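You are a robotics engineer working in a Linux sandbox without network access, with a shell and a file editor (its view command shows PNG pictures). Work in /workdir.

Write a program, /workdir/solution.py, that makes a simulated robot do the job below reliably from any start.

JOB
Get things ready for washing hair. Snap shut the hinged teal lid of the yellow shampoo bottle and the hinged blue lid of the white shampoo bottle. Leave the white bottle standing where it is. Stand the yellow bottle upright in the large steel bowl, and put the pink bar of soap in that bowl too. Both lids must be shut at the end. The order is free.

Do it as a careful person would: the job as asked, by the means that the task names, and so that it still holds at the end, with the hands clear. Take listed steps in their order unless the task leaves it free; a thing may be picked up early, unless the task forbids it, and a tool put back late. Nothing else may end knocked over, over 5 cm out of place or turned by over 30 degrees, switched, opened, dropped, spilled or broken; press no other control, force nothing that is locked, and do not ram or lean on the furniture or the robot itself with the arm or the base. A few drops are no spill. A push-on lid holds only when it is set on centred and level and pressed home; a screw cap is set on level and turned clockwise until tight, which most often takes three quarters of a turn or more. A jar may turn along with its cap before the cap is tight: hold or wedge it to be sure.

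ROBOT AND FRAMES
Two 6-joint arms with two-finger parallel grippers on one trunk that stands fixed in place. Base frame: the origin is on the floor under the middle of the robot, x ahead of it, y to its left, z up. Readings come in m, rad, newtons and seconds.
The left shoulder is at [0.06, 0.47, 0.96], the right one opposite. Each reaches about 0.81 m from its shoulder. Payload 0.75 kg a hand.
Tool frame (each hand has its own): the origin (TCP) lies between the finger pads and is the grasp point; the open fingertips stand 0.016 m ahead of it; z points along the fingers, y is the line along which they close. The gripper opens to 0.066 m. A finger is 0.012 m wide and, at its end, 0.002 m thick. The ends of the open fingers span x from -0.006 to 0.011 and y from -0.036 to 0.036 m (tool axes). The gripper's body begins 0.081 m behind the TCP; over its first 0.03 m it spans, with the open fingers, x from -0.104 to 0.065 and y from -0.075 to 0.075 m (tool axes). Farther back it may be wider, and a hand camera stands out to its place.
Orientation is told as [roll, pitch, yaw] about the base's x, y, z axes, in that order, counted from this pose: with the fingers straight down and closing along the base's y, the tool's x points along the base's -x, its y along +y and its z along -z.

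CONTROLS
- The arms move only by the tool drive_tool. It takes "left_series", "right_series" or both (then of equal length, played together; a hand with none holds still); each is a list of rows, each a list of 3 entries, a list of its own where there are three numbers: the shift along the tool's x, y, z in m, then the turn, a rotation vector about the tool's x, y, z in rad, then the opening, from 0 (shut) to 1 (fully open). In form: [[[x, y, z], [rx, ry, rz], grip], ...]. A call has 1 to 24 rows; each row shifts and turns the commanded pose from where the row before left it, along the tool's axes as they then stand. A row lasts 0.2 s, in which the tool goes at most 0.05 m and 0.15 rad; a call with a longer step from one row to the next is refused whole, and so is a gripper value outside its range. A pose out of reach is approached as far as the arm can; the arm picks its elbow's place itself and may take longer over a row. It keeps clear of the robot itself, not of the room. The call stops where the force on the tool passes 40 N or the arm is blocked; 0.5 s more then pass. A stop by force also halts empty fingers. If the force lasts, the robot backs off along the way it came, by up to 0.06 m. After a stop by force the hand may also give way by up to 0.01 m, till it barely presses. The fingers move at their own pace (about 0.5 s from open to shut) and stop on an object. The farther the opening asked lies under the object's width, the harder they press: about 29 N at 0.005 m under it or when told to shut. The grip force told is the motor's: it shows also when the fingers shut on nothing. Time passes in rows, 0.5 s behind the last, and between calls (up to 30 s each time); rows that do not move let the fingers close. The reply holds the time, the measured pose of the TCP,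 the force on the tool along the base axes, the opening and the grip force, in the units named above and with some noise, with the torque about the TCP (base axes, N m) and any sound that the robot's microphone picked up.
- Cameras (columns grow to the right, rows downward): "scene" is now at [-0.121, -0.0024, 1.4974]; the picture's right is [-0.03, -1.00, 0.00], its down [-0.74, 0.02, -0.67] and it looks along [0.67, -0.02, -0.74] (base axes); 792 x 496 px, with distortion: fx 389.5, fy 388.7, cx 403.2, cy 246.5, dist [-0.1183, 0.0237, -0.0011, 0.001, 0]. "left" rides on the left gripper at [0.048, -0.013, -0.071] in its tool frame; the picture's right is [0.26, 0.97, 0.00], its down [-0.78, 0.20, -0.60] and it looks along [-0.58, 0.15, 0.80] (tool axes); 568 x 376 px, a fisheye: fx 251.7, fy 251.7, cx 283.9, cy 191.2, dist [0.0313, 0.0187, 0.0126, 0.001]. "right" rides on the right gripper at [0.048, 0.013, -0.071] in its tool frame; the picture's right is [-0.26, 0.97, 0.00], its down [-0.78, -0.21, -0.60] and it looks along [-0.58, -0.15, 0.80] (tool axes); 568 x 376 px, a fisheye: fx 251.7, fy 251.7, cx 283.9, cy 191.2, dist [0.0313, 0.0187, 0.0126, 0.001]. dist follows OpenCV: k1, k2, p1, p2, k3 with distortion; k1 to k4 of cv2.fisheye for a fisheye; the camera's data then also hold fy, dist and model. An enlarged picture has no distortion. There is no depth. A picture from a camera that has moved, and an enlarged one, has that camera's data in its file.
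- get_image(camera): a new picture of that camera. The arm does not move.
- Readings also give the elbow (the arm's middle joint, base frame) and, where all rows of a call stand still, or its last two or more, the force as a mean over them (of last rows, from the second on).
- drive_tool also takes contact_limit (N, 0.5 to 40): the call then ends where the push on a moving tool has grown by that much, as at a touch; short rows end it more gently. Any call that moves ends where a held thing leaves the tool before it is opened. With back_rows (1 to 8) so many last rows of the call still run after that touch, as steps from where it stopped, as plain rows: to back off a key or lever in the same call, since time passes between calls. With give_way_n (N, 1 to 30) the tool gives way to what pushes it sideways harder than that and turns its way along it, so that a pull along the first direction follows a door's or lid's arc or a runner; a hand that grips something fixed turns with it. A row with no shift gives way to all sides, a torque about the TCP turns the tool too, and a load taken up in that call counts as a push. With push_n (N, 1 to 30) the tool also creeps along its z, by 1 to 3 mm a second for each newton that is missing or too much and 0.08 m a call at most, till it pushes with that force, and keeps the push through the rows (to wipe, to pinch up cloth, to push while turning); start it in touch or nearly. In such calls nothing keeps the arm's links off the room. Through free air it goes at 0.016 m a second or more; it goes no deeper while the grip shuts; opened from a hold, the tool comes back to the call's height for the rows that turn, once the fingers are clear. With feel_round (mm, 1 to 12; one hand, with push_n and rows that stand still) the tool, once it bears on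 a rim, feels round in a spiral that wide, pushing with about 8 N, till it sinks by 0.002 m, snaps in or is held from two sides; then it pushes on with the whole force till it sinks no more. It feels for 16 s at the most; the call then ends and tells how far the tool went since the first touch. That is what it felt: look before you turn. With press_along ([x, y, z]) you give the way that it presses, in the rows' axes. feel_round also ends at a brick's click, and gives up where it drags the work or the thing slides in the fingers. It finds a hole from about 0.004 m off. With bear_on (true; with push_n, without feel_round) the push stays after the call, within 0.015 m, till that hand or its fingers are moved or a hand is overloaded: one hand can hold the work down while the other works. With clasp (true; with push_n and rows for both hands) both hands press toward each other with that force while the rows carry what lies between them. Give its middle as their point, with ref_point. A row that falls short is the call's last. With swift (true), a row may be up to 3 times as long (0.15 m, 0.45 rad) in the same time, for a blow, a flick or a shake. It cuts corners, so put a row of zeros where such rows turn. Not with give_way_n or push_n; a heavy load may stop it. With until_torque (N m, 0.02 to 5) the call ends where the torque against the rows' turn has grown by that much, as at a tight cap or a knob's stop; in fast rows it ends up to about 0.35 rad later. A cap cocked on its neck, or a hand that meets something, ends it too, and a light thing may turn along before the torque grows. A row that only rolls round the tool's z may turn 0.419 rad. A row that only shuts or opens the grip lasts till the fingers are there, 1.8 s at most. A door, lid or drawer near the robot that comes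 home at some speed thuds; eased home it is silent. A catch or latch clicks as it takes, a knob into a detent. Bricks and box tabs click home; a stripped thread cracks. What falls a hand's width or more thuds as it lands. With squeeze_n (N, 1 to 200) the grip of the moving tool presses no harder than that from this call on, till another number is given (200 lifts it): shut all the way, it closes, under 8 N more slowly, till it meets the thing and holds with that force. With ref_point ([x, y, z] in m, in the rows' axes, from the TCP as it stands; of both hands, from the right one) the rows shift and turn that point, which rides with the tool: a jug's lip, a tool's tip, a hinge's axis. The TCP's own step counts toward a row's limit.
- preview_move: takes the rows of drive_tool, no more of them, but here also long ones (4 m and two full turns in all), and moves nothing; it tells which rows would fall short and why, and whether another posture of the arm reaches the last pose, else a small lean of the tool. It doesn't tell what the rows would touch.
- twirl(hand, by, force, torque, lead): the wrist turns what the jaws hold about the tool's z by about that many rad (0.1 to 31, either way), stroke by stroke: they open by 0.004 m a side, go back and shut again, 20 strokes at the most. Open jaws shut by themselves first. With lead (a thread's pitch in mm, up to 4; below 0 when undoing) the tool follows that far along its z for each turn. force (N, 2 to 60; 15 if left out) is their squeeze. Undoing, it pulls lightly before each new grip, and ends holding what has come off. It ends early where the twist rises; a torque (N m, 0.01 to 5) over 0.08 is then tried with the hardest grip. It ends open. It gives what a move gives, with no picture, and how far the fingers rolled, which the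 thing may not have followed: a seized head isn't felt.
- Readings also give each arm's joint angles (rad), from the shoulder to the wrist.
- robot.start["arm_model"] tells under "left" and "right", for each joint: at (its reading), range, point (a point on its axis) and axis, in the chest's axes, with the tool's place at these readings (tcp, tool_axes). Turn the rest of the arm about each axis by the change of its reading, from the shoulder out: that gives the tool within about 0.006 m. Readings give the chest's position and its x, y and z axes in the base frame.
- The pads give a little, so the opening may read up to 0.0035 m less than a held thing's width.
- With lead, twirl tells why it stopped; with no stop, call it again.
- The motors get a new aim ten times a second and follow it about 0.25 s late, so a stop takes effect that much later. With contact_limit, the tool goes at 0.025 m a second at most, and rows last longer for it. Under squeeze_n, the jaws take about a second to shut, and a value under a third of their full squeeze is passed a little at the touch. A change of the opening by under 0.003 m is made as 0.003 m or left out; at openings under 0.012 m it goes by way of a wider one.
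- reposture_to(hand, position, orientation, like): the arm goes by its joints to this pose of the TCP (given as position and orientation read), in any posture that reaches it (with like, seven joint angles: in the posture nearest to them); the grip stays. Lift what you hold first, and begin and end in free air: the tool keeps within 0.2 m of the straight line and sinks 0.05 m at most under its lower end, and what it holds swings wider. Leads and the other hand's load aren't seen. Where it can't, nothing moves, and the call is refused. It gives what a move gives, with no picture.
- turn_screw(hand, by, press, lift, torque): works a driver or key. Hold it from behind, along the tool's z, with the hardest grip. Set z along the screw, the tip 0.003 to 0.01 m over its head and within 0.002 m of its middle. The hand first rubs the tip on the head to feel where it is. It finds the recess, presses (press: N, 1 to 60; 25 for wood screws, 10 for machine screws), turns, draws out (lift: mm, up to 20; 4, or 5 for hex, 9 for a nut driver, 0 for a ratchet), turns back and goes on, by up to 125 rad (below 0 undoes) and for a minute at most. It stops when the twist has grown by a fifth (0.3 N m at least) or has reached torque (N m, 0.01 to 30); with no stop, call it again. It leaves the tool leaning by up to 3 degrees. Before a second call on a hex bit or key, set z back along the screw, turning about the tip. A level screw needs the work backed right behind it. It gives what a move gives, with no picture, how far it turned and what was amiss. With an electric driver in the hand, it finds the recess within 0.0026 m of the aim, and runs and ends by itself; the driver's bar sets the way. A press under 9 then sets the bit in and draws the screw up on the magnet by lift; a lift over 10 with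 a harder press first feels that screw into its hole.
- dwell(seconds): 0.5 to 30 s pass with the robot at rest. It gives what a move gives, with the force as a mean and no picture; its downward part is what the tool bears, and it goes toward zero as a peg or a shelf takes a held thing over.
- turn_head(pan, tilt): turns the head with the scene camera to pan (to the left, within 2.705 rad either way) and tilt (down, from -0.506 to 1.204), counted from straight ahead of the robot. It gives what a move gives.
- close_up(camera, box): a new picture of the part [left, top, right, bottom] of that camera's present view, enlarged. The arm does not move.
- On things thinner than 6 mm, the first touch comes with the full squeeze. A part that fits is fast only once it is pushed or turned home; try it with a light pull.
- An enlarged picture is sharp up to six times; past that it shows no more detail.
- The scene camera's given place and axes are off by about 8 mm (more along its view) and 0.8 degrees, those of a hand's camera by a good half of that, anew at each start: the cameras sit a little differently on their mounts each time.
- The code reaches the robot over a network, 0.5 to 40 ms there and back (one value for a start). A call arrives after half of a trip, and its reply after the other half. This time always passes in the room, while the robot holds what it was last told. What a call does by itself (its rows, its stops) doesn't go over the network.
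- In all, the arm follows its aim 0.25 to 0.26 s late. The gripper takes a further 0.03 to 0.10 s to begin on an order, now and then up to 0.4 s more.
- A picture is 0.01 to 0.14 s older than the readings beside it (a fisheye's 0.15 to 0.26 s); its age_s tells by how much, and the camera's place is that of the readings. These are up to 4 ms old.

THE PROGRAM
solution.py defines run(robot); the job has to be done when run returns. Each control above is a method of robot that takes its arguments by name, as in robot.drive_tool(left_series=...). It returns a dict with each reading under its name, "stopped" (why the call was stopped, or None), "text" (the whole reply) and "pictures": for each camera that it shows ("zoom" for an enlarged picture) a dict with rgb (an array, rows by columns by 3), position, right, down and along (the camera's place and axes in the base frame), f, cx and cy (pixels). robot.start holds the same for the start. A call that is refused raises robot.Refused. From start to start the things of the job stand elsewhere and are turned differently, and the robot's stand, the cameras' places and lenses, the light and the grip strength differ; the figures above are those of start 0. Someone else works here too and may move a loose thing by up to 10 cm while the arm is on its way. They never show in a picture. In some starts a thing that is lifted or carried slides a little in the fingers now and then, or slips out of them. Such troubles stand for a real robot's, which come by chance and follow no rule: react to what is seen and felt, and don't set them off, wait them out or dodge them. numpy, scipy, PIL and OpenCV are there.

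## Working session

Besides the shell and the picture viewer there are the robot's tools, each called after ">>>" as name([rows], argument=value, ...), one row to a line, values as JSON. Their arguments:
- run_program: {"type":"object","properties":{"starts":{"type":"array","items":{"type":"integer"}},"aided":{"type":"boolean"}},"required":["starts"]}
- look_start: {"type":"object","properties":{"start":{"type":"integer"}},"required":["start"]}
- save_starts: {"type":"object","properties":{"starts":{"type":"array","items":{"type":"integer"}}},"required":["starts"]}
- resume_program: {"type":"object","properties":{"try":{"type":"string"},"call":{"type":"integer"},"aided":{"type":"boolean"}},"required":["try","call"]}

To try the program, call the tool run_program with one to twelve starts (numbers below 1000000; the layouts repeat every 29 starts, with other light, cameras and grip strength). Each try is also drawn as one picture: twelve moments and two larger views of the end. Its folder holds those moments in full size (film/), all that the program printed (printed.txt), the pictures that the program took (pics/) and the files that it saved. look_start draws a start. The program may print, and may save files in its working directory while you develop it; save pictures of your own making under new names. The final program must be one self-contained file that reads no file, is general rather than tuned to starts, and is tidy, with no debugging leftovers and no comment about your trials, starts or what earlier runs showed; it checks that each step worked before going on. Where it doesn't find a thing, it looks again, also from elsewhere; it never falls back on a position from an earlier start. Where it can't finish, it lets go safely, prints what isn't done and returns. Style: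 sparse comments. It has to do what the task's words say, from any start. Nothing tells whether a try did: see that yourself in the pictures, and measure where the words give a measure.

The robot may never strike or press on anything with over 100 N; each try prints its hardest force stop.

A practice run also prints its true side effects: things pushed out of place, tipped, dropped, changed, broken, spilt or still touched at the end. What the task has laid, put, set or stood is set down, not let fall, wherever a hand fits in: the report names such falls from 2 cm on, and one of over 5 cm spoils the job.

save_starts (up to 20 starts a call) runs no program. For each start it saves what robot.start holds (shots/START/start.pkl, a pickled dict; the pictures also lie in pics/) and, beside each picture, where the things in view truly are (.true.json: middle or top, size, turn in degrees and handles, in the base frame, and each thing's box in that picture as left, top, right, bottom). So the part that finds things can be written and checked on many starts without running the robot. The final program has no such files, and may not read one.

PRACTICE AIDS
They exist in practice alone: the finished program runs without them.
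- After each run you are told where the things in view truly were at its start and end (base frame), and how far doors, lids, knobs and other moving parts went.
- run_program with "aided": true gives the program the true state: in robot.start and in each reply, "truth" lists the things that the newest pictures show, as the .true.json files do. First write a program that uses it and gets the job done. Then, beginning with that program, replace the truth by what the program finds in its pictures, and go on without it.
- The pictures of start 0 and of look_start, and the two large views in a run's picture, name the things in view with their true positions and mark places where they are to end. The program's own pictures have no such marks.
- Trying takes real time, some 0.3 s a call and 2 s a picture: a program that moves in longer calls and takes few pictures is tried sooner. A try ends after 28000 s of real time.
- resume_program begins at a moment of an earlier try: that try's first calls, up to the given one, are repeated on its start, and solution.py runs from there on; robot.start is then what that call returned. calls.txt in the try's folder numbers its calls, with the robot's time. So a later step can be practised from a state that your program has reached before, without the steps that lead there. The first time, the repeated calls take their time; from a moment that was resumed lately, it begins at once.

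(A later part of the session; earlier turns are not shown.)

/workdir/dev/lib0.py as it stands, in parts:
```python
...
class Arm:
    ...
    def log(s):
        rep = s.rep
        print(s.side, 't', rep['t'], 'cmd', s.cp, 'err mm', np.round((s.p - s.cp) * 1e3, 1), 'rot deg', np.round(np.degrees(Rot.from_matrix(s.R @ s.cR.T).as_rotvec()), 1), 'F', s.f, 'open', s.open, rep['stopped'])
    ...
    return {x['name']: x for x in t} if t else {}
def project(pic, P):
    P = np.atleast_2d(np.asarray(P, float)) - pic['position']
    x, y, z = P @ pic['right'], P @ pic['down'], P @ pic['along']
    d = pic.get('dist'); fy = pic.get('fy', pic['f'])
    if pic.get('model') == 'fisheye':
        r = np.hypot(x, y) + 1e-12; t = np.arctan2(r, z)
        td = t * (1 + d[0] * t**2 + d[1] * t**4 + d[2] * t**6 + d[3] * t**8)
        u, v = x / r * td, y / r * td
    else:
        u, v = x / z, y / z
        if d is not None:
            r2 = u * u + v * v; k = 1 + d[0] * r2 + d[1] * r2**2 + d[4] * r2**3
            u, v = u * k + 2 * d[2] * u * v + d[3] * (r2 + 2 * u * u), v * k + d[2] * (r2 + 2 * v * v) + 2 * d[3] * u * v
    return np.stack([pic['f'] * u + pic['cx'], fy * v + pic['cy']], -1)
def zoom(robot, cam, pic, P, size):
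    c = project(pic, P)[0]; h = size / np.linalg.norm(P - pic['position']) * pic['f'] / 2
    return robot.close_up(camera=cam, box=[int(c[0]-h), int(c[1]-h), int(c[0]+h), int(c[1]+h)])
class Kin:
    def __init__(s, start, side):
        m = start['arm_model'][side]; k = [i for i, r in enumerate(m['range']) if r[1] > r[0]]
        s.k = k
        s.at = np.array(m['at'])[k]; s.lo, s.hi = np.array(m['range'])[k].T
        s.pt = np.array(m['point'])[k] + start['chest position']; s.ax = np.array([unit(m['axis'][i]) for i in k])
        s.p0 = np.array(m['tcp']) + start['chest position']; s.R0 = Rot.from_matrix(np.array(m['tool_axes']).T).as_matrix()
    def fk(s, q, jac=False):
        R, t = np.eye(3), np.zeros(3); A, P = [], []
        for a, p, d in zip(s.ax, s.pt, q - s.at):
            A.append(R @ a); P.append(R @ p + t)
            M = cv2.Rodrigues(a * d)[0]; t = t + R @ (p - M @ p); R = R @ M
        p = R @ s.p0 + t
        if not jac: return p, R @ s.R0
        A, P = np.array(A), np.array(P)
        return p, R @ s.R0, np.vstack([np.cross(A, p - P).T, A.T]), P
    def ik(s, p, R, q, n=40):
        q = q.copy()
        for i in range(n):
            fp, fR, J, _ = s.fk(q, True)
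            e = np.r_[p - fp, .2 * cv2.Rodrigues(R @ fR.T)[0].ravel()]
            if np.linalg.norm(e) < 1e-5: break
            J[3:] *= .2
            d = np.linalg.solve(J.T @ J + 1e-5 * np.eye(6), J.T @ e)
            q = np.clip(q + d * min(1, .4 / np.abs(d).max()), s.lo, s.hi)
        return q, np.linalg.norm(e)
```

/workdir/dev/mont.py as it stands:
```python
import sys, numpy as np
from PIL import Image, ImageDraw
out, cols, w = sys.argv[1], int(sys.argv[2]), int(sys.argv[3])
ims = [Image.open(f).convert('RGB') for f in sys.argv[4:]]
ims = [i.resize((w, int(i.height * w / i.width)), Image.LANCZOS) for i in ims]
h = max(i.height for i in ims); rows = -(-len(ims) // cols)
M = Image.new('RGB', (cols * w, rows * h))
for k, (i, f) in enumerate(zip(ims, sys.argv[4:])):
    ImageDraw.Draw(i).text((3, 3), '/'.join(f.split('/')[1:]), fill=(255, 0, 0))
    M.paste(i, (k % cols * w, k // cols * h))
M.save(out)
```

```bash
cd /workdir && cut -c1-420 $(ls -d runs/* | tail -1)/log.txt
```

```text
{'stopped': None, 'text': 'every row is in reach', 'every row is in reach': ''}
left hand would fall short: row 1 (row 1: joint 5 at its end (1 is at the shoulder); short by 0.545 m and 0.0 rad; no clear posture reaches the last pose from here)
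left t 1.8 cmd [0.4 0.3 1.2] err mm [  4.5  -3.6 -11.2] rot deg [0.8 2.  0.2] F [11.  -7.7 10.6] open 0.066 None
t: 1.8
left_position: [0.4045, 0.2964, 1.1888]
left_orientat , 1.0, 0.0], [0.0, 0.0, 1.0]]
head pan, tilt: [0.066, 0.667] dict_keys(['stopped', 'text', 't', 'left_position', 'left_orientation', 'left_force', 'left_torque', 'left_opening', 'left_grip_force', 'left_joint angles', 'left_elbow', 'right_position', 'right_orientation', 'right_force', 'right_torque', 'right_opening', 'right_grip_force', 'right_joint angles', 'right_elbow', 'chest position', 'chest axes', 'head pan, tilt', 'pictures'])
left t 2.9 cmd [0.4 0.3 1.2] err mm [  4.6  -3.4 -11.4] rot deg [0.8 1.8 0.3] F [10.5 -7.9 10.2] open 0.066 None
    q [ 0.5  -0.28  1.58 -0.07  1.18  0.11] err [ 3. 31. -3. -3.  9.  8.] tau [ 0.88 -0.54 -4.76  0.42 -2.88  0.1 ] |F| 16.6
left t 4.7 cmd [0.5552 0.1312 1.2   ] err mm [ -0.2   1.3 -11. ] rot deg [0.9 1.6 0.2] F [-14.4   8.6  -5.1] open 0.066 None
    q [ 0.6   0.17  1.4  -0.01  0.31  0.01] err [-1.  3. 13. -8. 16. 12.] tau [ 0.61 -0.42  3.82 -0.03  2.33 -0.09] |F| 17.5
left t 5.8 cmd [0.6212 0.086  1.16  ] err mm [ -1.    1.  -11.9] rot deg [ 0.5  1.1 -0. ] F [-18.3  13.   -7.9] open 0.066 None
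    q [ 0.6   0.46  1.09  0.    0.31 -0.  ] err [-1. -1. 27.  4. -5. -1.] tau [-0.27  0.74  4.68  0.05  2.4   0.07] |F| 23.8
left t 6.5 cmd [0.6542 0.0635 1.16  ] err mm [  0.3   0.9 -12.4] rot deg [0.8 1.  0.2] F [-23.   16.1 -10. ] open 0.066 None
    q [ 0.6   0.67  0.75 -0.    0.45  0.  ] err [-1. -1. 30. -4. -6.  1.] tau [-0.21  1.64  4.9   0.03  3.24  0.05] |F| 29.8
left t 7.2 cmd [0.6542 0.0635 1.13  ] err mm [  3.4  -1.3 -16.2] rot deg [1.1 1.4 0. ] F [11.8 -8.1  6.9] open 0.066 None
    q [ 0.6   0.67  0.85 -0.    0.35  0.  ] err [ -1.  26. -11.  -6.  16.   4.] tau [ 0.04 -2.43 -3.65 -0.01 -1.8  -0.02] |F| 15.9
left t 7.9 cmd [0.6707 0.0522 1.13  ] err mm [  0.7   0.5 -13.7] rot deg [0.8 1.  0.1] F [-25.9  16.6  -8.6] open 0.066 None
    q [ 0.6   0.77  0.66 -0.    0.43  0.  ] err [-1.  1. 30. -4. -7.  3.] tau [ 0.65  1.23  4.41  0.01  3.09 -0.06] |F| 31.9
left t 8.7 cmd [0.6873 0.0409 1.13  ] err mm [ -2.1   2.3 -13.2] rot deg [0.8 1.1 0. ] F [-13.5   8.9  -3.2] open 0.066 None
    q [ 0.6   0.97  0.28 -0.    0.61  0.  ] err [  -1. -219.  246.   -3. -217.    1.] tau [ 0.18 -0.45  0.6  -0.    1.22 -0.03] |F| 16.5
left t 9.4 cmd [0.6873 0.0409 1.14  ] err mm [ -2.3   2.4 -20.8] rot deg [0.7 0.9 0.2] F [-10.1   7.   -1.4] open 0.066 None
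    q [ 0.6   0.98  0.25 -0.    0.63  0.  ] err [-1. 27. -8. -3.  1.  1.] tau [-0.09 -1.34 -0.29 -0.12  0.54 -0.1 ] |F| 12.4
left t 10.6 cmd [0.6873 0.0409 1.12  ] err mm [  1.1   0.2 -49.3] rot deg [2.2 2.8 0.1] F [-22.9  17.1  -6.1] open 0.066 stopped in row 1 (left hand): the force on the tool passed its limit at 40 N (the readings are from after the stop); the commanded pose is now the measured one
    q [ 0.6   0.92  0.5  -0.    0.48  0.  ] err [  -1. -106.  335.   -5. -167.    1.] tau [-0.92  1.08  3.21 -0.04  2.64  0.06] |F| 29.2
t: 10.6
left_position: [0.6884, 0.0411, 1.0707]
left_orientation: [0.011, -1.238, -0.609]
left_force: [-22.9, 17.1, -6.1]
left_torque: [-0.27, -0.27, -0.01]
left_opening: 0.066
left_grip_force: 0.1
left_joint angles: [0.599, 0.923, 0.0, 0.503, -0.005, 0.478, 0.0]
left_elbow: [0.2869, 0.3149, 1.0929]
right_position: [0.3003, -0.4707, 1.1587]
right_orientation: [-0.002, 0.007, 0.0]
right_force: [-0.4, 0.4, -0.2]
right_torque: [0.02, -0.19, -0.02]
right_opening: 0.066
right_grip_force: 0.1
right_joint angles: [0.0, -0.335, 0.0, 1.583, -0.002, 1.902, -0.002]
right_elbow: [0.017, -0.4701, 1.263]
left joints allow a turn about the tool's z of: [2.967, -2.967]
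chest position: [-0.0, -0.0001, 0.9599]
chest axes: [[1.0, 0.0, 0.0], [0.0, 1.0, 0.0], [0.0, 0.0, 1.0]]
head pan, tilt: [0.066, 0.667]
stops so far: 1, the hardest at 40 N
stopped in row 1 (left hand): the force on the tool passed its limit at 40 N (the readings are from after the stop); the commanded pose is now the measured one
left t 11.8 cmd [0.6884 0.0411 1.0707] err mm [0.  0.  0.5] rot deg [ 0.  -0.   0.1] F [-21.7  15.   -7.3] open 0.066 None
    q [ 0.6   0.92  0.5  -0.    0.48  0.  ] err [ 1.  2. -8. -1.  6.  1.] tau [-0.09  2.18  3.69  0.12  2.69  0.12] |F| 27.4
left t 12.7 cmd [0.6955 0.0352 1.12  ] err mm [ -5.4   4.2 -18.5] rot deg [ 0.7  1.1 -0. ] F [-8.9  5.5  0.2] open 0.066 None
    q [0.6  1.01 0.25 0.   0.6  0.  ] err [  0. -15.  68.  -0. -29.   1.] tau [ 0.29 -2.   -0.81 -0.08  0.2  -0.09] |F| 10.5
left t 13.4 cmd [0.7038 0.0296 1.12  ] err mm [-13.7   9.9 -18.7] rot deg [0.7 1.2 0. ] F [-8.7  4.7  1.4] open 0.066 None
    q [0.6  1.01 0.25 0.   0.61 0.  ] err [  -1.  106. -189.   -0.  108.    1.] tau [ 0.78 -2.85 -1.39  0.01 -0.08 -0.1 ] |F| 10.0
left t 14.2 cmd [0.6873 0.0409 1.12  ] err mm [ -7.9   6.  -46.1] rot deg [1.9 2.9 0.1] F [ 29.3 -20.8   5.4] open 0.066 None
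    q [0.6  0.83 0.67 0.   0.4  0.  ] err [  -1. -196.  499.   -0. -242.    3.] tau [ 0.48  0.41 -3.85 -0.05 -3.   -0.09] |F| 36.3
left t 15.1 cmd [0.6377 0.0748 1.12  ] err mm [ -8.5   6.4 -41. ] rot deg [1.6 2.8 0. ] F [ 20.4 -15.    1.9] open 0.066 None
    q [ 0.6   0.53  1.19  0.01  0.18 -0.01] err [ -1. -18. 132.  13. -57. -10.] tau [ 0.61  2.08 -3.31 -0.05 -1.61 -0.08] |F| 25.4
left t 16.8 cmd [0.4727 0.1877 1.2   ] err mm [ -7.9   7.4 -21.3] rot deg [0.9 1.2 0.1] F [12.5 -6.6  2.8] open 0.066 None
    q [ 0.6  -0.2   1.86  0.01  0.2  -0.01] err [ -5. -26.  80.   5. -27.  -6.] tau [-0.77  1.33 -2.97  0.02 -1.74  0.08] |F| 14.4
```

```bash
cd /workdir
cat > dev/a_head.py <<'E'
import cv2
import numpy as np
from scipy.optimize import least_squares
from scipy.spatial.transform import Rotation

UP = np.array([0.0, 0.0, 1.0])
DOWN_POSE = np.diag([-1.0, 1.0, -1.0])
TIP = 0.016
OPENING = 0.066


class Trouble(Exception):
    """A step that cannot be carried out."""


def unit(v):
    return np.asarray(v, float) / np.linalg.norm(v)


def rot(v):
    return cv2.Rodrigues(np.asarray(v, float))[0]


def rotvec(R):
    return Rotation.from_matrix(R).as_rotvec()


def heading(azimuth):
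    return np.array([np.cos(azimuth), np.sin(azimuth), 0.0])


def bearing(v):
    return np.arctan2(v[1], v[0])


def wrap(angle, period=2 * np.pi):
    return (angle + period / 2) % period - period / 2


def aim(azimuth, tilt, roll=0.0):
    """Tool axes for fingers that lean from straight down by tilt towards azimuth."""
    return rot(azimuth * UP) @ rot([0, -tilt, 0]) @ DOWN_POSE @ rot(roll * UP)


E
cat > dev/b_arm.py <<'E'
class Arm:
    """One arm: its kinematics, and moves that lead the joints through their friction."""

    MIN_ELBOW = 0.66

    def __init__(self, robot, side):
        self.robot, self.side = robot, side
        self.sign = 1 if side == "left" else -1
        model, chest = robot.start["arm_model"][side], np.array(robot.start["chest position"])
        self.used = [i for i, (lo, hi) in enumerate(model["range"]) if hi > lo]
        self.q0 = np.array(model["at"])[self.used]
        self.lo, self.hi = np.array(model["range"])[self.used].T
        self.points = np.array(model["point"])[self.used] + chest
        self.axes = [unit(model["axis"][i]) for i in self.used]
        self.p0 = np.array(model["tcp"]) + chest
        self.R0 = Rotation.from_matrix(np.array(model["tool_axes"]).T).as_matrix()
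        self.shoulder = self.points[1]
        self.grip = 1.0
        self.read(robot.start)
        self.command = self.q.copy()
        self.lead = np.zeros(6)

    def read(self, reply):
        self.reply = reply
        self.p = np.array(reply[self.side + "_position"])
        self.R = Rotation.from_euler("xyz", reply[self.side + "_orientation"]).as_matrix() @ DOWN_POSE
        self.force = np.array(reply[self.side + "_force"])
        self.opening = reply[self.side + "_opening"]
        self.q = self.solve(self.p, self.R, np.array(reply[self.side + "_joint angles"])[self.used])[0]

    def chain(self, q):
        R, t, axes, points = np.eye(3), np.zeros(3), [], []
        for axis, point, turn in zip(self.axes, self.points, q - self.q0):
            axes.append(R @ axis)
            points.append(R @ point + t)
            step = rot(axis * turn)
            t = t + R @ (point - step @ point)
            R = R @ step
        return R @ self.p0 + t, R @ self.R0, np.array(axes), np.array(points)

    def pose(self, q):
        return self.chain(q)[:2]

    def solve(self, p, R, q):
        for _ in range(40):
            here, turned, axes, points = self.chain(q)
            error = np.r_[p - here, 0.2 * rotvec(R @ turned.T)]
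            if np.linalg.norm(error) < 5e-5:
                break
            J = np.vstack([np.cross(axes, here - points).T, 0.2 * axes.T])
            step = np.linalg.solve(J.T @ J + 2e-5 * np.eye(6), J.T @ error)
            q = np.clip(q + step * min(1.0, 0.4 / np.abs(step).max()), self.lo, self.hi)
        return q, np.linalg.norm(error)

    def friction(self, q):
        """Each joint's sag and the half-width of its dead band."""
        p, _, _, points = self.chain(q)
        out = heading(bearing(points[4] - self.shoulder))
        lever = (np.array([points[2], points[4], p]) - self.shoulder) @ out @ [0.35, 0.4, 0.25]
        return (np.array([0, 40 * lever, 0, 0, 3, 0]) / 1000,
                np.array([3.5, 10.5 + 23 * lever, 8.5, 4.5, 5, 4.5]) / 1000)

    def track(self, way, step, turn, q=None):
        """Joint angles along straight lines through the poses of way."""
        q = self.q if q is None else q
        p, R = self.pose(q)
        track = []
        for goal, axes in way:
            swing = rotvec(axes @ R.T)
            count = int(max(np.linalg.norm(goal - p) / step, np.linalg.norm(swing) / turn)) + 1
            for part in np.arange(1, count + 1) / count:
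                q, miss = self.solve(p + part * (goal - p), rot(part * swing) @ R, q)
                if miss > 0.002:
                    raise Trouble(f"the {self.side} arm cannot reach there")
                track.append(q)
            p, R = goal, axes
        return track

    def send(self, commands, grip=None, **options):
        """Drive through joint commands; False if the call was stopped."""
        self.grip = self.grip if grip is None else grip
        p, R = self.pose(self.command)
        rows = []
        for goal, axes in map(self.pose, commands):
            swing = rotvec(R.T @ axes)
            count = int(max(np.linalg.norm(goal - p) / 0.048, np.linalg.norm(swing) / 0.145)) + 1
            for _ in range(count):
                rows.append([(R.T @ (goal - p) / count).tolist(), (swing / count).tolist(), self.grip])
                R = R @ rot(swing / count)
            p = goal
        for first in range(0, len(rows), 24):
            self.read(self.robot.drive_tool(**{self.side + "_series": rows[first:first + 24]}, **options))
            if self.reply["stopped"]:
                sag, band = self.friction(self.q)
                self.command, self.lead = self.q.copy(), np.clip(sag / band, -1, 1)
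                return False
        self.command = commands[-1]
        return True

    def follow(self, track, grip=None, **options):
        commands, last, lead = [], self.q, self.lead.copy()
        for i, q in enumerate(track):
            ahead = (track[min(i + 1, len(track) - 1)] - last)
            lead = np.where(np.abs(ahead) > 0.002, np.sign(ahead), lead)
            sag, band = self.friction(q)
            if i == 0 and np.any(np.abs(lead - self.lead)[:3] > 0.5):
                commands.append(self.q - self.friction(self.q)[0] + 0.9 * lead * band)
            commands.append(q - sag + lead * band)
            last = q
        self.lead = lead
        if not self.send(commands, grip, **options):
            return False
        self.settle()
        return True

    def settle(self):
        sag, band = self.friction(self.q)
        self.command = self.q - sag + self.lead * band

    def move(self, p, R=None, step=0.03, turn=0.11, within=None, grip=None, **options):
        """A straight move, repeated until the tool is within the given distance."""
        R = self.R if R is None else R
        for _ in range(4):
            if not self.follow(self.track([(p, R)], step, turn), grip, **options):
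                return False
            if within is None or np.linalg.norm(self.p - p) < within:
                break
        return True

    def set_grip(self, grip, **options):
        return self.send([self.command] * 2, grip, **options)


E
cat > dev/dbg.py <<'E'
import sys, pickle
np.set_printoptions(precision=4, suppress=True, linewidth=200)
def truth(rep):
    t = rep.get('truth')
    if isinstance(t, dict): t = t.get('things', t)
    return {x['name']: x for x in t} if t else {}
def logfile():
    sys.stdout = open('log.txt', 'w', buffering=1)
_move = Arm.move
def _logged(self, p, R=None, *a, **k):
    R = self.R if R is None else R
    t0 = self.reply['t']; ok = _move(self, p, R, *a, **k)
    print(f"  {self.side} t={self.reply['t']} to", np.round(p, 3), 'err', np.round((self.p - p) * 1e3, 1), 'deg', round(np.degrees(np.linalg.norm(rotvec(self.R @ R.T))), 1), 'F', self.force, 'el', round(self.q[2], 2), 'op', self.opening, self.reply['stopped'] or '')
    return ok
Arm.move = _logged
E
python3 - <<'E'
src=open('/workdir/dev/lib0.py').read()
i=src.index('def project'); j=src.index('class Kin')
open('/workdir/dev/dbg_proj.py','w').write(src[i:j])
E
cat > dev/e5.py <<'E'
def run(robot):
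    logfile()
    L, R = Arm(robot, 'left'), Arm(robot, 'right')
    L.move(np.array([.27, .52, 1.2]), aim(0, 0))
    robot.turn_head(pan=0, tilt=.75)
    rep = robot.get_image(camera='scene'); pic = rep['pictures']['scene']; T = truth(rep)
    S = np.array(T['bar of soap']['centre']); yaw = np.radians(T['bar of soap']['yaw']); B = np.array(T['steel mixing bowl']['centre'])
    az = bearing(S - L.shoulder); az += wrap(yaw - az, np.pi)
    def show():
        T = truth(robot.get_image(camera='scene')); T.update(truth(robot.get_image(camera='left')))
        b = np.array(T['steel mixing bowl']['centre']); s = T.get('bar of soap')
        print('BOWL', b, 'SOAP', s, s and np.linalg.norm((s['centre'] - b)[:2]))
        zoom(robot, 'scene', pic, B, .34)
    Q = aim(az, 0)
    L.move(S + [0, 0, .2], Q); L.move(S + [0, 0, .05], Q, within=.002); robot.get_image(camera='left')
    L.move(S, Q, step=.01); robot.get_image(camera='left'); L.set_grip(0); print('open', L.opening)
    L.move(S + [0, 0, .2], Q); show()
    az = bearing(B - L.shoulder); u = heading(az)
    Q = aim(az, .6)
    P = B + .035 * u; P[2] = .89
    L.move(P - Q[:, 2] * .2, Q); L.move(P - Q[:, 2] * .03, Q, within=.002); show()
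    L.move(P, Q, step=.01); show()
    L.set_grip(1); show()
    L.move(P - Q[:, 2] * .2, Q); L.move(np.array([.27, .52, 1.2]), aim(0, 0)); show()
    robot.dwell(seconds=20); show()
E
cat dev/a_head.py dev/b_arm.py dev/dbg.py dev/dbg_proj.py dev/e5.py > solution.py
```

```text
(no output)
```

>>> run_program(starts=[7], aided=true)

```text
start 7: the program ran to its end; ended at 50 s after 38 calls; force stops 0; side effects: shampoo tipped; picture: runs/008_start7/film.png
truly, at the start (base frame, m): shampoo bottle flip lid middle [0.502, -0.19, 1.066], turned to 100.0 degrees (shut 0.0, open 150.0); junior shampoo bottle flip lid middle [0.511, 0.35, 1.064], turned to 110.0 degrees (shut 0.0, open 150.0); junior shampoo bottle middle [0.525, 0.322, 0.947], turned 26.0 degrees; steel mixing bowl middle [0.494, 0.036, 0.912], turned 91.0 degrees; bar of soap middle [0.394, 0.326, 0.865], turned 16.0 degrees; shampoo bottle middle [0.53, -0.19, 0.947], turned 90.0 degrees
truly, at the end (base frame, m): shampoo bottle flip lid middle [0.502, -0.19, 1.066], turned to 100.0 degrees (shut 0.0, open 150.0); junior shampoo bottle middle [0.57, 0.221, 0.872], turned 32.0 degrees; steel mixing bowl middle [0.493, 0.034, 0.912], turned 90.0 degrees; bar of soap middle [0.497, 0.032, 0.869], turned -44.0 degrees; shampoo bottle middle [0.53, -0.19, 0.947], turned 90.0 degrees
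truly, parts that move: shampoo bottle flip lid turns from 0 (shut) to 150 (open) degrees: 100 at the start, 100 to 100 on the way, 100 at the end; junior shampoo bottle flip lid turns from 0 (shut) to 150 (open) degrees: 110 at the start, 110 to 150 on the way, 149.9 at the end; left table drawer slides from 0 (shut) to 320 (open) mm: 0 at the start, 0 to 0 on the way, 0 at the end; right bulb wall of the blue bottle slides from 0 (shut) to 4 (open) mm: -0 at the start, -0 to -0 on the way, -0 at the end; left bulb wall of the blue bottle slides from 0 (shut) to 4 (open) mm: -0 at the start, -0 to -0 on the way, -0 at the end; right table drawer slides from 0 (shut) to 320 (open) mm: 0 at the start, 0 to 0 on the way, 0 at the end
```

```bash
cd /workdir && R=$(ls -d runs/* | tail -1); cut -c1-260 $R/log.txt; python3 dev/mont.py pics/a.png 4 480 $(ls $R/pics/*{zoom,left}.png | grep -v 000_ | sort | head -12)
```

```text
  left t=3.0 to [0.27 0.52 1.2 ] err [-0.6  1.4  0.2] deg 0.9 F [ -7.8  -3.1 -11.9] el 1.45 op 0.066 
  left t=6.6 to [0.394 0.326 1.065] err [ 0.4  2.6 -2.4] deg 0.4 F [-13.2   5.6  -4.9] el 1.55 op 0.066 
  left t=8.3 to [0.394 0.326 0.915] err [-0.6 -1.2  0.5] deg 0.4 F [ 2.4 -0.6  6.5] el 1.91 op 0.066 
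  left t=10.0 to [0.394 0.326 0.865] err [-0.3 -1.7  1. ] deg 0.1 F [ 2.3 -0.7 10.9] el 1.98 op 0.066 
open 0.0521
  left t=13.3 to [0.394 0.326 1.065] err [-0.3 -1.6 -3. ] deg 0.8 F [ 1.1 -0.1 -9.6] el 1.54 op 0.0521 
BOWL [0.493 0.034 0.912] SOAP {'name': 'bar of soap', 'centre': [0.395, 0.325, 1.062], 'size': [0.087, 0.057, 0.03], 'yaw': 18.0, 'tilt': 1, 'foot_top_z': [1.047, 1.078]} 0.3070586263240296
  left t=16.3 to [0.439 0.091 1.055] err [ 2.7  4.5 -2.5] deg 0.9 F [-11.8  11.4  -5.6] el 1.42 op 0.0521 
  left t=20.6 to [0.507 0.023 0.915] err [ 0.2  0.4 -0.7] deg 0.4 F [ 19.  -18.6  -2.7] el 1.19 op 0.0521 
BOWL [0.493 0.034 0.912] SOAP {'name': 'bar of soap', 'centre': [0.509, 0.023, 0.915], 'size': [0.087, 0.057, 0.03], 'yaw': -41.0, 'tilt': 34, 'foot_top_z': [0.877, 0.953]} 0.019416487838947612
  left t=22.0 to [0.519 0.011 0.89 ] err [ 0.3 -1.7  4.9] deg 0.8 F [-16.1  16.9   0.5] el 1.11 op 0.0521 
BOWL [0.493 0.034 0.912] SOAP {'name': 'bar of soap', 'centre': [0.521, 0.008, 0.895], 'size': [0.087, 0.057, 0.03], 'yaw': -42.0, 'tilt': 35, 'foot_top_z': [0.857, 0.934]} 0.038209946349085616
BOWL [0.493 0.034 0.912] SOAP {'name': 'bar of soap', 'centre': [0.497, 0.032, 0.869], 'size': [0.087, 0.057, 0.03], 'yaw': -44.0, 'tilt': 0, 'foot_top_z': [0.854, 0.884]} 0.004472135954999583
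  left t=25.4 to [0.439 0.091 1.055] err [-1.6 -0.8 -0.4] deg 0.3 F [ 12.5 -13.8   2.8] el 1.42 op 0.066 
  left t=29.5 to [0.27 0.52 1.2 ] err [-0.7  1.5  0.1] deg 0.5 F [ -8.   -2.7 -12.7] el 1.45 op 0.066 
BOWL [0.493 0.034 0.912] SOAP {'name': 'bar of soap', 'centre': [0.497, 0.032, 0.869], 'size': [0.087, 0.057, 0.03], 'yaw': -44.0, 'tilt': 0, 'foot_top_z': [0.854, 0.884]} 0.004472135954999583
BOWL [0.493 0.034 0.912] SOAP {'name': 'bar of soap', 'centre': [0.497, 0.032, 0.869], 'size': [0.087, 0.057, 0.03], 'yaw': -44.0, 'tilt': 0, 'foot_top_z': [0.854, 0.884]} 0.004472135954999583
```

View /workdir/pics/a.png

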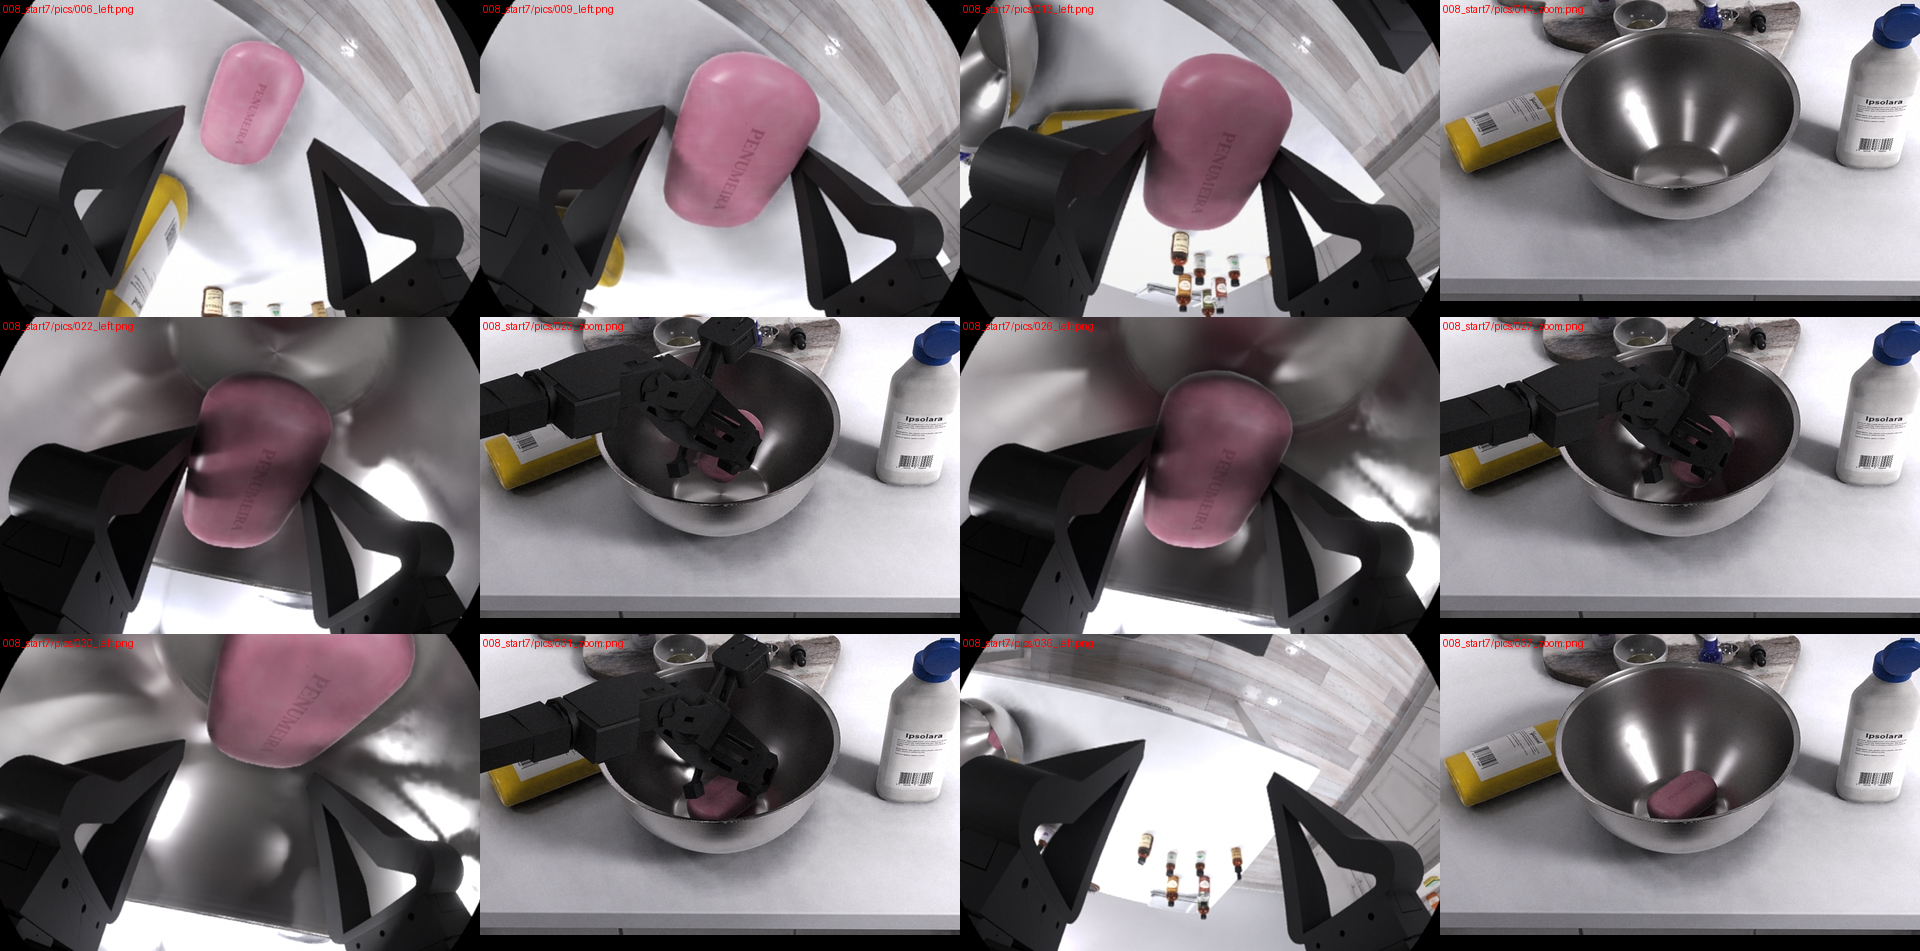

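```bash
cd /workdir
cat > dev/e6.py <<'E'
def run(robot):
    logfile()
    L, R = Arm(robot, 'left'), Arm(robot, 'right')
    L.move(np.array([.27, .52, 1.2]), aim(0, 0))
    robot.turn_head(pan=0, tilt=.75)
    rep = robot.get_image(camera='scene'); pic = rep['pictures']['scene']; T = truth(rep)
    B = np.array(T['steel mixing bowl']['centre'])
    zoom(robot, 'scene', pic, B, .22)
    P = np.array([.40, -.02, 1.22]); view = unit(P - pic['position'])
    tilt = np.pi / 2
    out = []
    for roll, g in ((0, 1), (0, 0), (np.pi / 2, 1), (np.pi / 2, 0)):
        z = np.array([0, -1., 0]); x = view; Q = np.c_[x, np.cross(z, x), z] @ rot(roll * UP)
        Q = aim(-1.2, 1.5) if False else Q
        try:
            L.move(P + [0, .1, 0], Q, within=.002)
        except Trouble as e:
            print(e); continue
        L.set_grip(g); L.set_grip(g)
        z = zoom(robot, 'scene', pic, L.p - L.R[:, 2] * .09, .28)
        out.append((L.p, L.R, L.opening, z['pictures']['zoom']))
    pickle.dump(out, open('hand.pkl', 'wb'))
    L.set_grip(1)
    az = bearing(B - L.shoulder)
    L.move(np.array([.3, .2, 1.2]), aim(az, .9))
    for D, z, t in ((.3, 1.0, .9), (.28, .93, .9)):
        P = B - D * heading(az + .25) ; P[2] = z
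        L.move(P, aim(az + .25, t)); print(L.p); robot.get_image(camera='left')
E
cat dev/a_head.py dev/b_arm.py dev/dbg.py dev/dbg_proj.py dev/e6.py > solution.py
```

```text
(no output)
```

>>> run_program(starts=[19], aided=true)

```text
start 19: the program ran to its end; ended at 26 s after 21 calls; force stops 0; side effects: none; picture: runs/009_start19/film.png
truly, at the start (base frame, m): shampoo bottle flip lid middle [0.552, -0.19, 1.066], turned to 100.0 degrees (shut 0.0, open 150.0); junior shampoo bottle flip lid middle [0.501, 0.271, 1.064], turned to 110.0 degrees (shut 0.0, open 150.0); junior shampoo bottle middle [0.529, 0.285, 0.947], turned 116.0 degrees; steel mixing bowl middle [0.536, 0.058, 0.912], turned -177.0 degrees; bar of soap middle [0.433, 0.309, 0.865], turned 114.0 degrees
truly, at the end (base frame, m): shampoo bottle flip lid middle [0.552, -0.19, 1.066], turned to 100.0 degrees (shut 0.0, open 150.0); junior shampoo bottle flip lid middle [0.501, 0.271, 1.064], turned to 110.0 degrees (shut 0.0, open 150.0); junior shampoo bottle middle [0.529, 0.285, 0.947], turned 116.0 degrees; steel mixing bowl middle [0.536, 0.058, 0.912], turned -177.0 degrees; bar of soap middle [0.433, 0.309, 0.865], turned 114.0 degrees; left table drawer middle [0.608, 0.4, 0.751], slid to 0.0 (shut 0.0, open 0.32)
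truly, parts that move: shampoo bottle flip lid turns from 0 (shut) to 150 (open) degrees: 100 at the start, 100 to 100 on the way, 100 at the end; junior shampoo bottle flip lid turns from 0 (shut) to 150 (open) degrees: 110 at the start, 110 to 110 on the way, 110 at the end; left table drawer slides from 0 (shut) to 320 (open) mm: 0 at the start, 0 to 0 on the way, 0 at the end
```

```bash
cd /workdir && R=$(ls -d runs/* | tail -1); cut -c1-200 $R/log.txt; cat > dev/an6.py <<'E'
import sys,pickle,numpy as np,cv2
exec(open('dev/dbg_proj.py').read())
out=pickle.load(open(sys.argv[1]+'/hand.pkl','rb')); ims=[]
for k,(p,R,op,pic) in enumerate(out):
    im=np.clip(255*(pic['rgb']/255.)**.55,0,255).astype(np.uint8).copy()
    a=1 if abs(R[:,0]@pic['along'])>.7 else 0
    for u in np.arange(-.14,.141,.02):
        q=project(pic,[p+R[:,a]*u+R[:,2]*z for z in (-.3,.02)]).astype(int); cv2.line(im,tuple(q[0]),tuple(q[1]),(255,0,0) if abs(u)<1e-6 else (0,200,0),1)
        cv2.putText(im,f'{"xy"[a]}{u*1000:.0f}',tuple(q[1]),0,.4,(255,0,0))
    for z in np.arange(-.3,.021,.02):
        q=project(pic,[p+R[:,a]*u+R[:,2]*z for u in (-.14,.14)]).astype(int); cv2.line(im,tuple(q[0]),tuple(q[1]),(255,0,0) if abs(z)<1e-6 else (0,200,0),1)
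        cv2.putText(im,f'{z*1000:.0f}',(q[:,0].mean().astype(int),12),0,.4,(255,0,0))
    ims.append(im)
while len(ims)<4: ims.append(ims[0]*0)
cv2.imwrite('pics/a.png',np.vstack([np.hstack(ims[:2]),np.hstack(ims[2:])])[...,::-1])
E
python3 dev/an6.py $R
```

```text
  left t=3.0 to [0.27 0.52 1.2 ] err [-0.5  1.8 -1.1] deg 0.8 F [ -8.1  -2.7 -14.1] el 1.46 op 0.066 
  left t=11.4 to [0.4  0.08 1.22] err [ 0.1 -1.8  0.5] deg 0.6 F [-13.7   7.4  -6.3] el 1.55 op 0.066 
  left t=15.2 to [0.4  0.08 1.22] err [ 0.1  0.3 -0.9] deg 0.4 F [-10.9   7.7  -4.7] el 1.57 op 0.066 
the left arm cannot reach there
the left arm cannot reach there
  left t=22.8 to [0.3 0.2 1.2] err [-1.  -0.4 -0.9] deg 0.4 F [ -3.2   8.3 -11.6] el 1.82 op 0.066 
  left t=24.9 to [0.268 0.192 1.   ] err [1.4 0.2 1.3] deg 0.6 F [ 0.4 -0.5  6.6] el 2.4 op 0.066 
[0.269  0.1923 1.0013]
  left t=26.3 to [0.286 0.183 0.93 ] err [-1.9 -0.9  0.8] deg 0.3 F [-0.9 -2.8  6.2] el 2.48 op 0.066 
[0.2836 0.1823 0.9308]
```

View /workdir/pics/a.png

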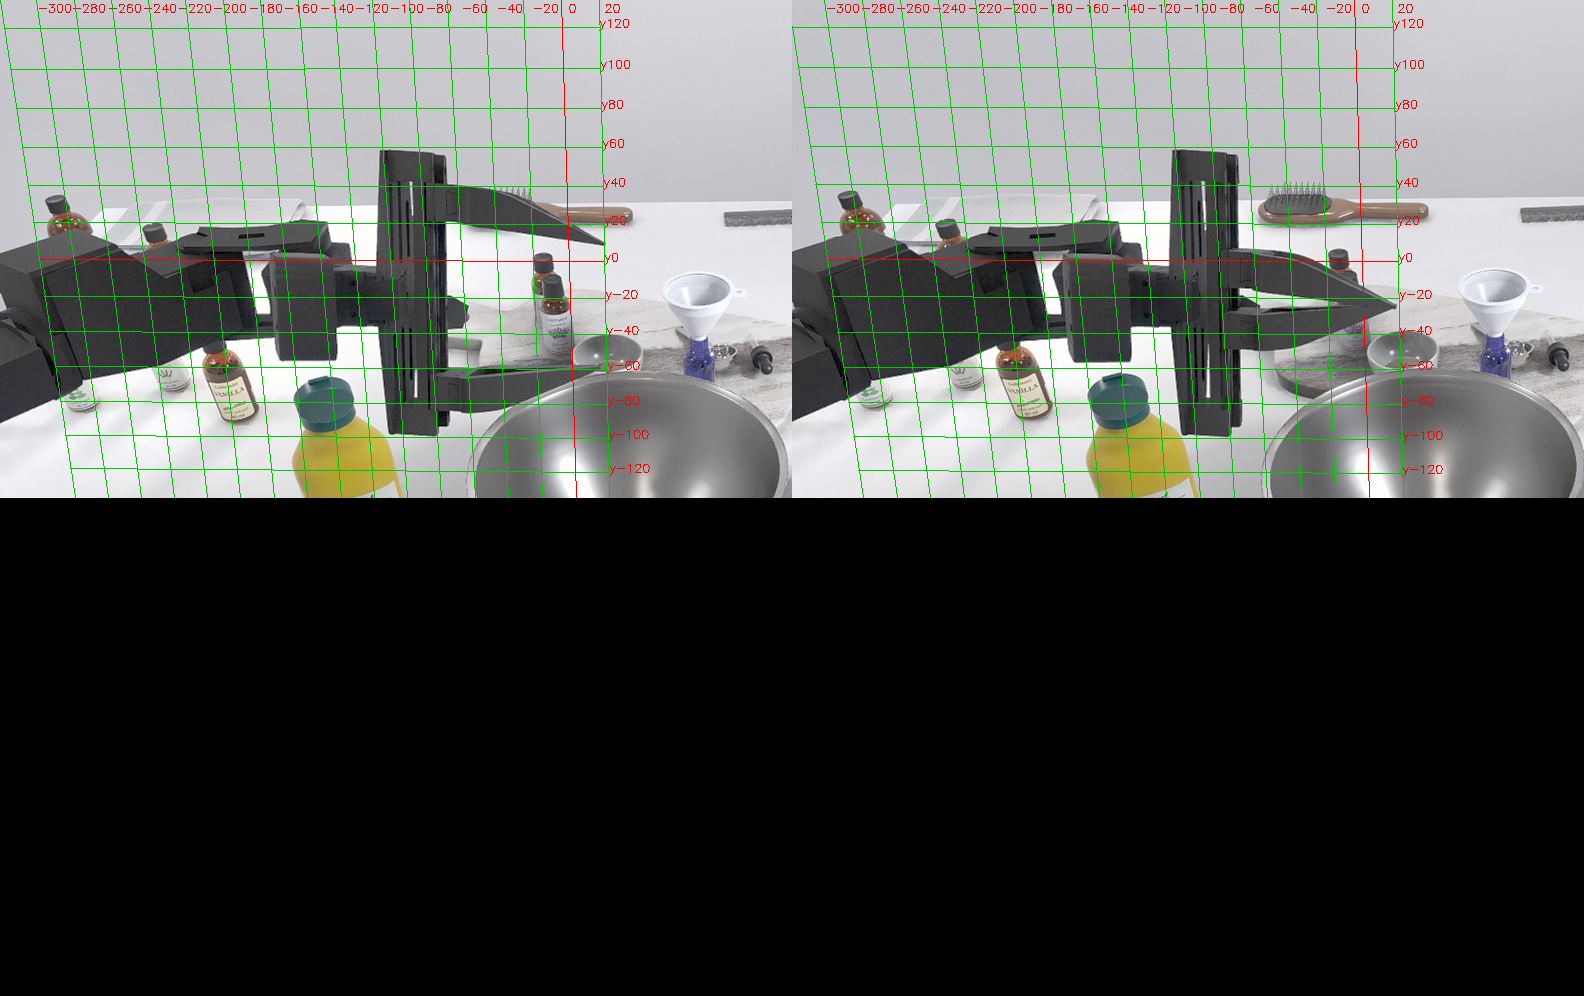

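```bash
cd /workdir && cat > dev/e6.py <<'E'
def run(robot):
    logfile()
    L, R = Arm(robot, 'left'), Arm(robot, 'right')
    robot.turn_head(pan=0, tilt=.75)
    pic = robot.get_image(camera='scene')['pictures']['scene']
    P = np.array([.40, -.02, 1.22]); view = unit(P - pic['position'])
    out = []
    for sg in (1,):
        z = np.array([0, -1., 0]); y = view; Q = np.c_[np.cross(y, z), y, z]
        if Q[2, 0] > 0: Q = Q @ rot(np.pi * UP)
        L.move(P + [0, .1, 0], aim(-1.2, 1.2)); L.move(P + [0, .1, 0], Q, within=.002)
        for g in (0, 1):
            L.set_grip(g); L.set_grip(g)
            z = zoom(robot, 'scene', pic, L.p - L.R[:, 2] * .09 - L.R[:, 0] * .02, .30)
            out.append((L.p, L.R, L.opening, z['pictures']['zoom']))
    pickle.dump(out, open('hand.pkl', 'wb'))
E
cat dev/a_head.py dev/b_arm.py dev/dbg.py dev/dbg_proj.py dev/e6.py > solution.py; ls runs/009_start19/pics;  python3 dev/mont.py pics/b.png 3 640 runs/009_start19/pics/004_zoom.png $(ls runs/009_start19/pics/*left.png | tail -2)
```

```text
000_left.json
000_left.png
000_right.json
000_right.png
000_scene.json
000_scene.png
003_scene.json
003_scene.png
004_zoom.json
004_zoom.png
011_zoom.json
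011_zoom.png
017_zoom.json
017_zoom.png
022_left.json
022_left.png
024_left.json
024_left.png
```

>>> run_program(starts=[2])

```text
start 2: the program ran to its end; ended at 12 s after 10 calls; force stops 0; side effects: none; picture: runs/010_start2/film.png
truly, at the start (base frame, m): shampoo bottle flip lid middle [0.452, -0.29, 1.066], turned to 100.0 degrees (shut 0.0, open 150.0); junior shampoo bottle flip lid middle [0.558, 0.253, 1.064], turned to 110.0 degrees (shut 0.0, open 150.0); junior shampoo bottle middle [0.527, 0.245, 0.947], turned -76.0 degrees; steel mixing bowl middle [0.422, -0.066, 0.912], turned 176.0 degrees; bar of soap middle [0.358, 0.247, 0.865], turned -94.0 degrees; shampoo bottle middle [0.48, -0.29, 0.947], turned 90.0 degrees; bottle cap middle [0.675, 0.39, 0.94], turned -72.0 degrees; left bulb wall of the serum bottle middle [0.641, 0.663, 0.948], slid to -0.0 (shut 0.0, open 0.004); right bulb wall of the serum bottle middle [0.639, 0.667, 0.948], slid to -0.0 (shut 0.0, open 0.004)
truly, at the end (base frame, m): shampoo bottle flip lid middle [0.452, -0.29, 1.066], turned to 100.0 degrees (shut 0.0, open 150.0); junior shampoo bottle flip lid middle [0.558, 0.253, 1.064], turned to 110.0 degrees (shut 0.0, open 150.0); junior shampoo bottle middle [0.527, 0.245, 0.947], turned -76.0 degrees; steel mixing bowl middle [0.422, -0.066, 0.912], turned 176.0 degrees; bar of soap middle [0.358, 0.247, 0.865], turned -94.0 degrees; shampoo bottle middle [0.48, -0.29, 0.947], turned 90.0 degrees; funnel middle [0.664, -0.104, 0.963], turned -100.0 degrees
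truly, parts that move: shampoo bottle flip lid turns from 0 (shut) to 150 (open) degrees: 100 at the start, 100 to 100 on the way, 100 at the end; junior shampoo bottle flip lid turns from 0 (shut) to 150 (open) degrees: 110 at the start, 110 to 110 on the way, 110 at the end; left bulb wall of the serum bottle slides from 0 (shut) to 4 (open) mm: -0 at the start, -0 to -0 on the way, -0 at the end; right bulb wall of the serum bottle slides from 0 (shut) to 4 (open) mm: -0 at the start, -0 to -0 on the way, -0 at the end
```

```bash
cd /workdir && R=$(ls -d runs/* | tail -1); python3 dev/an6.py $R; python3 -c "
from PIL import Image
a=Image.open('pics/a.png').crop((0,0,1584,498)); b=Image.open('pics/b.png'); m=Image.new('RGB',(1920,498+b.height)); m.paste(a,(0,0)); m.paste(b,(0,498)); m.save('pics/a.png')"
```

```text
(no output)
```

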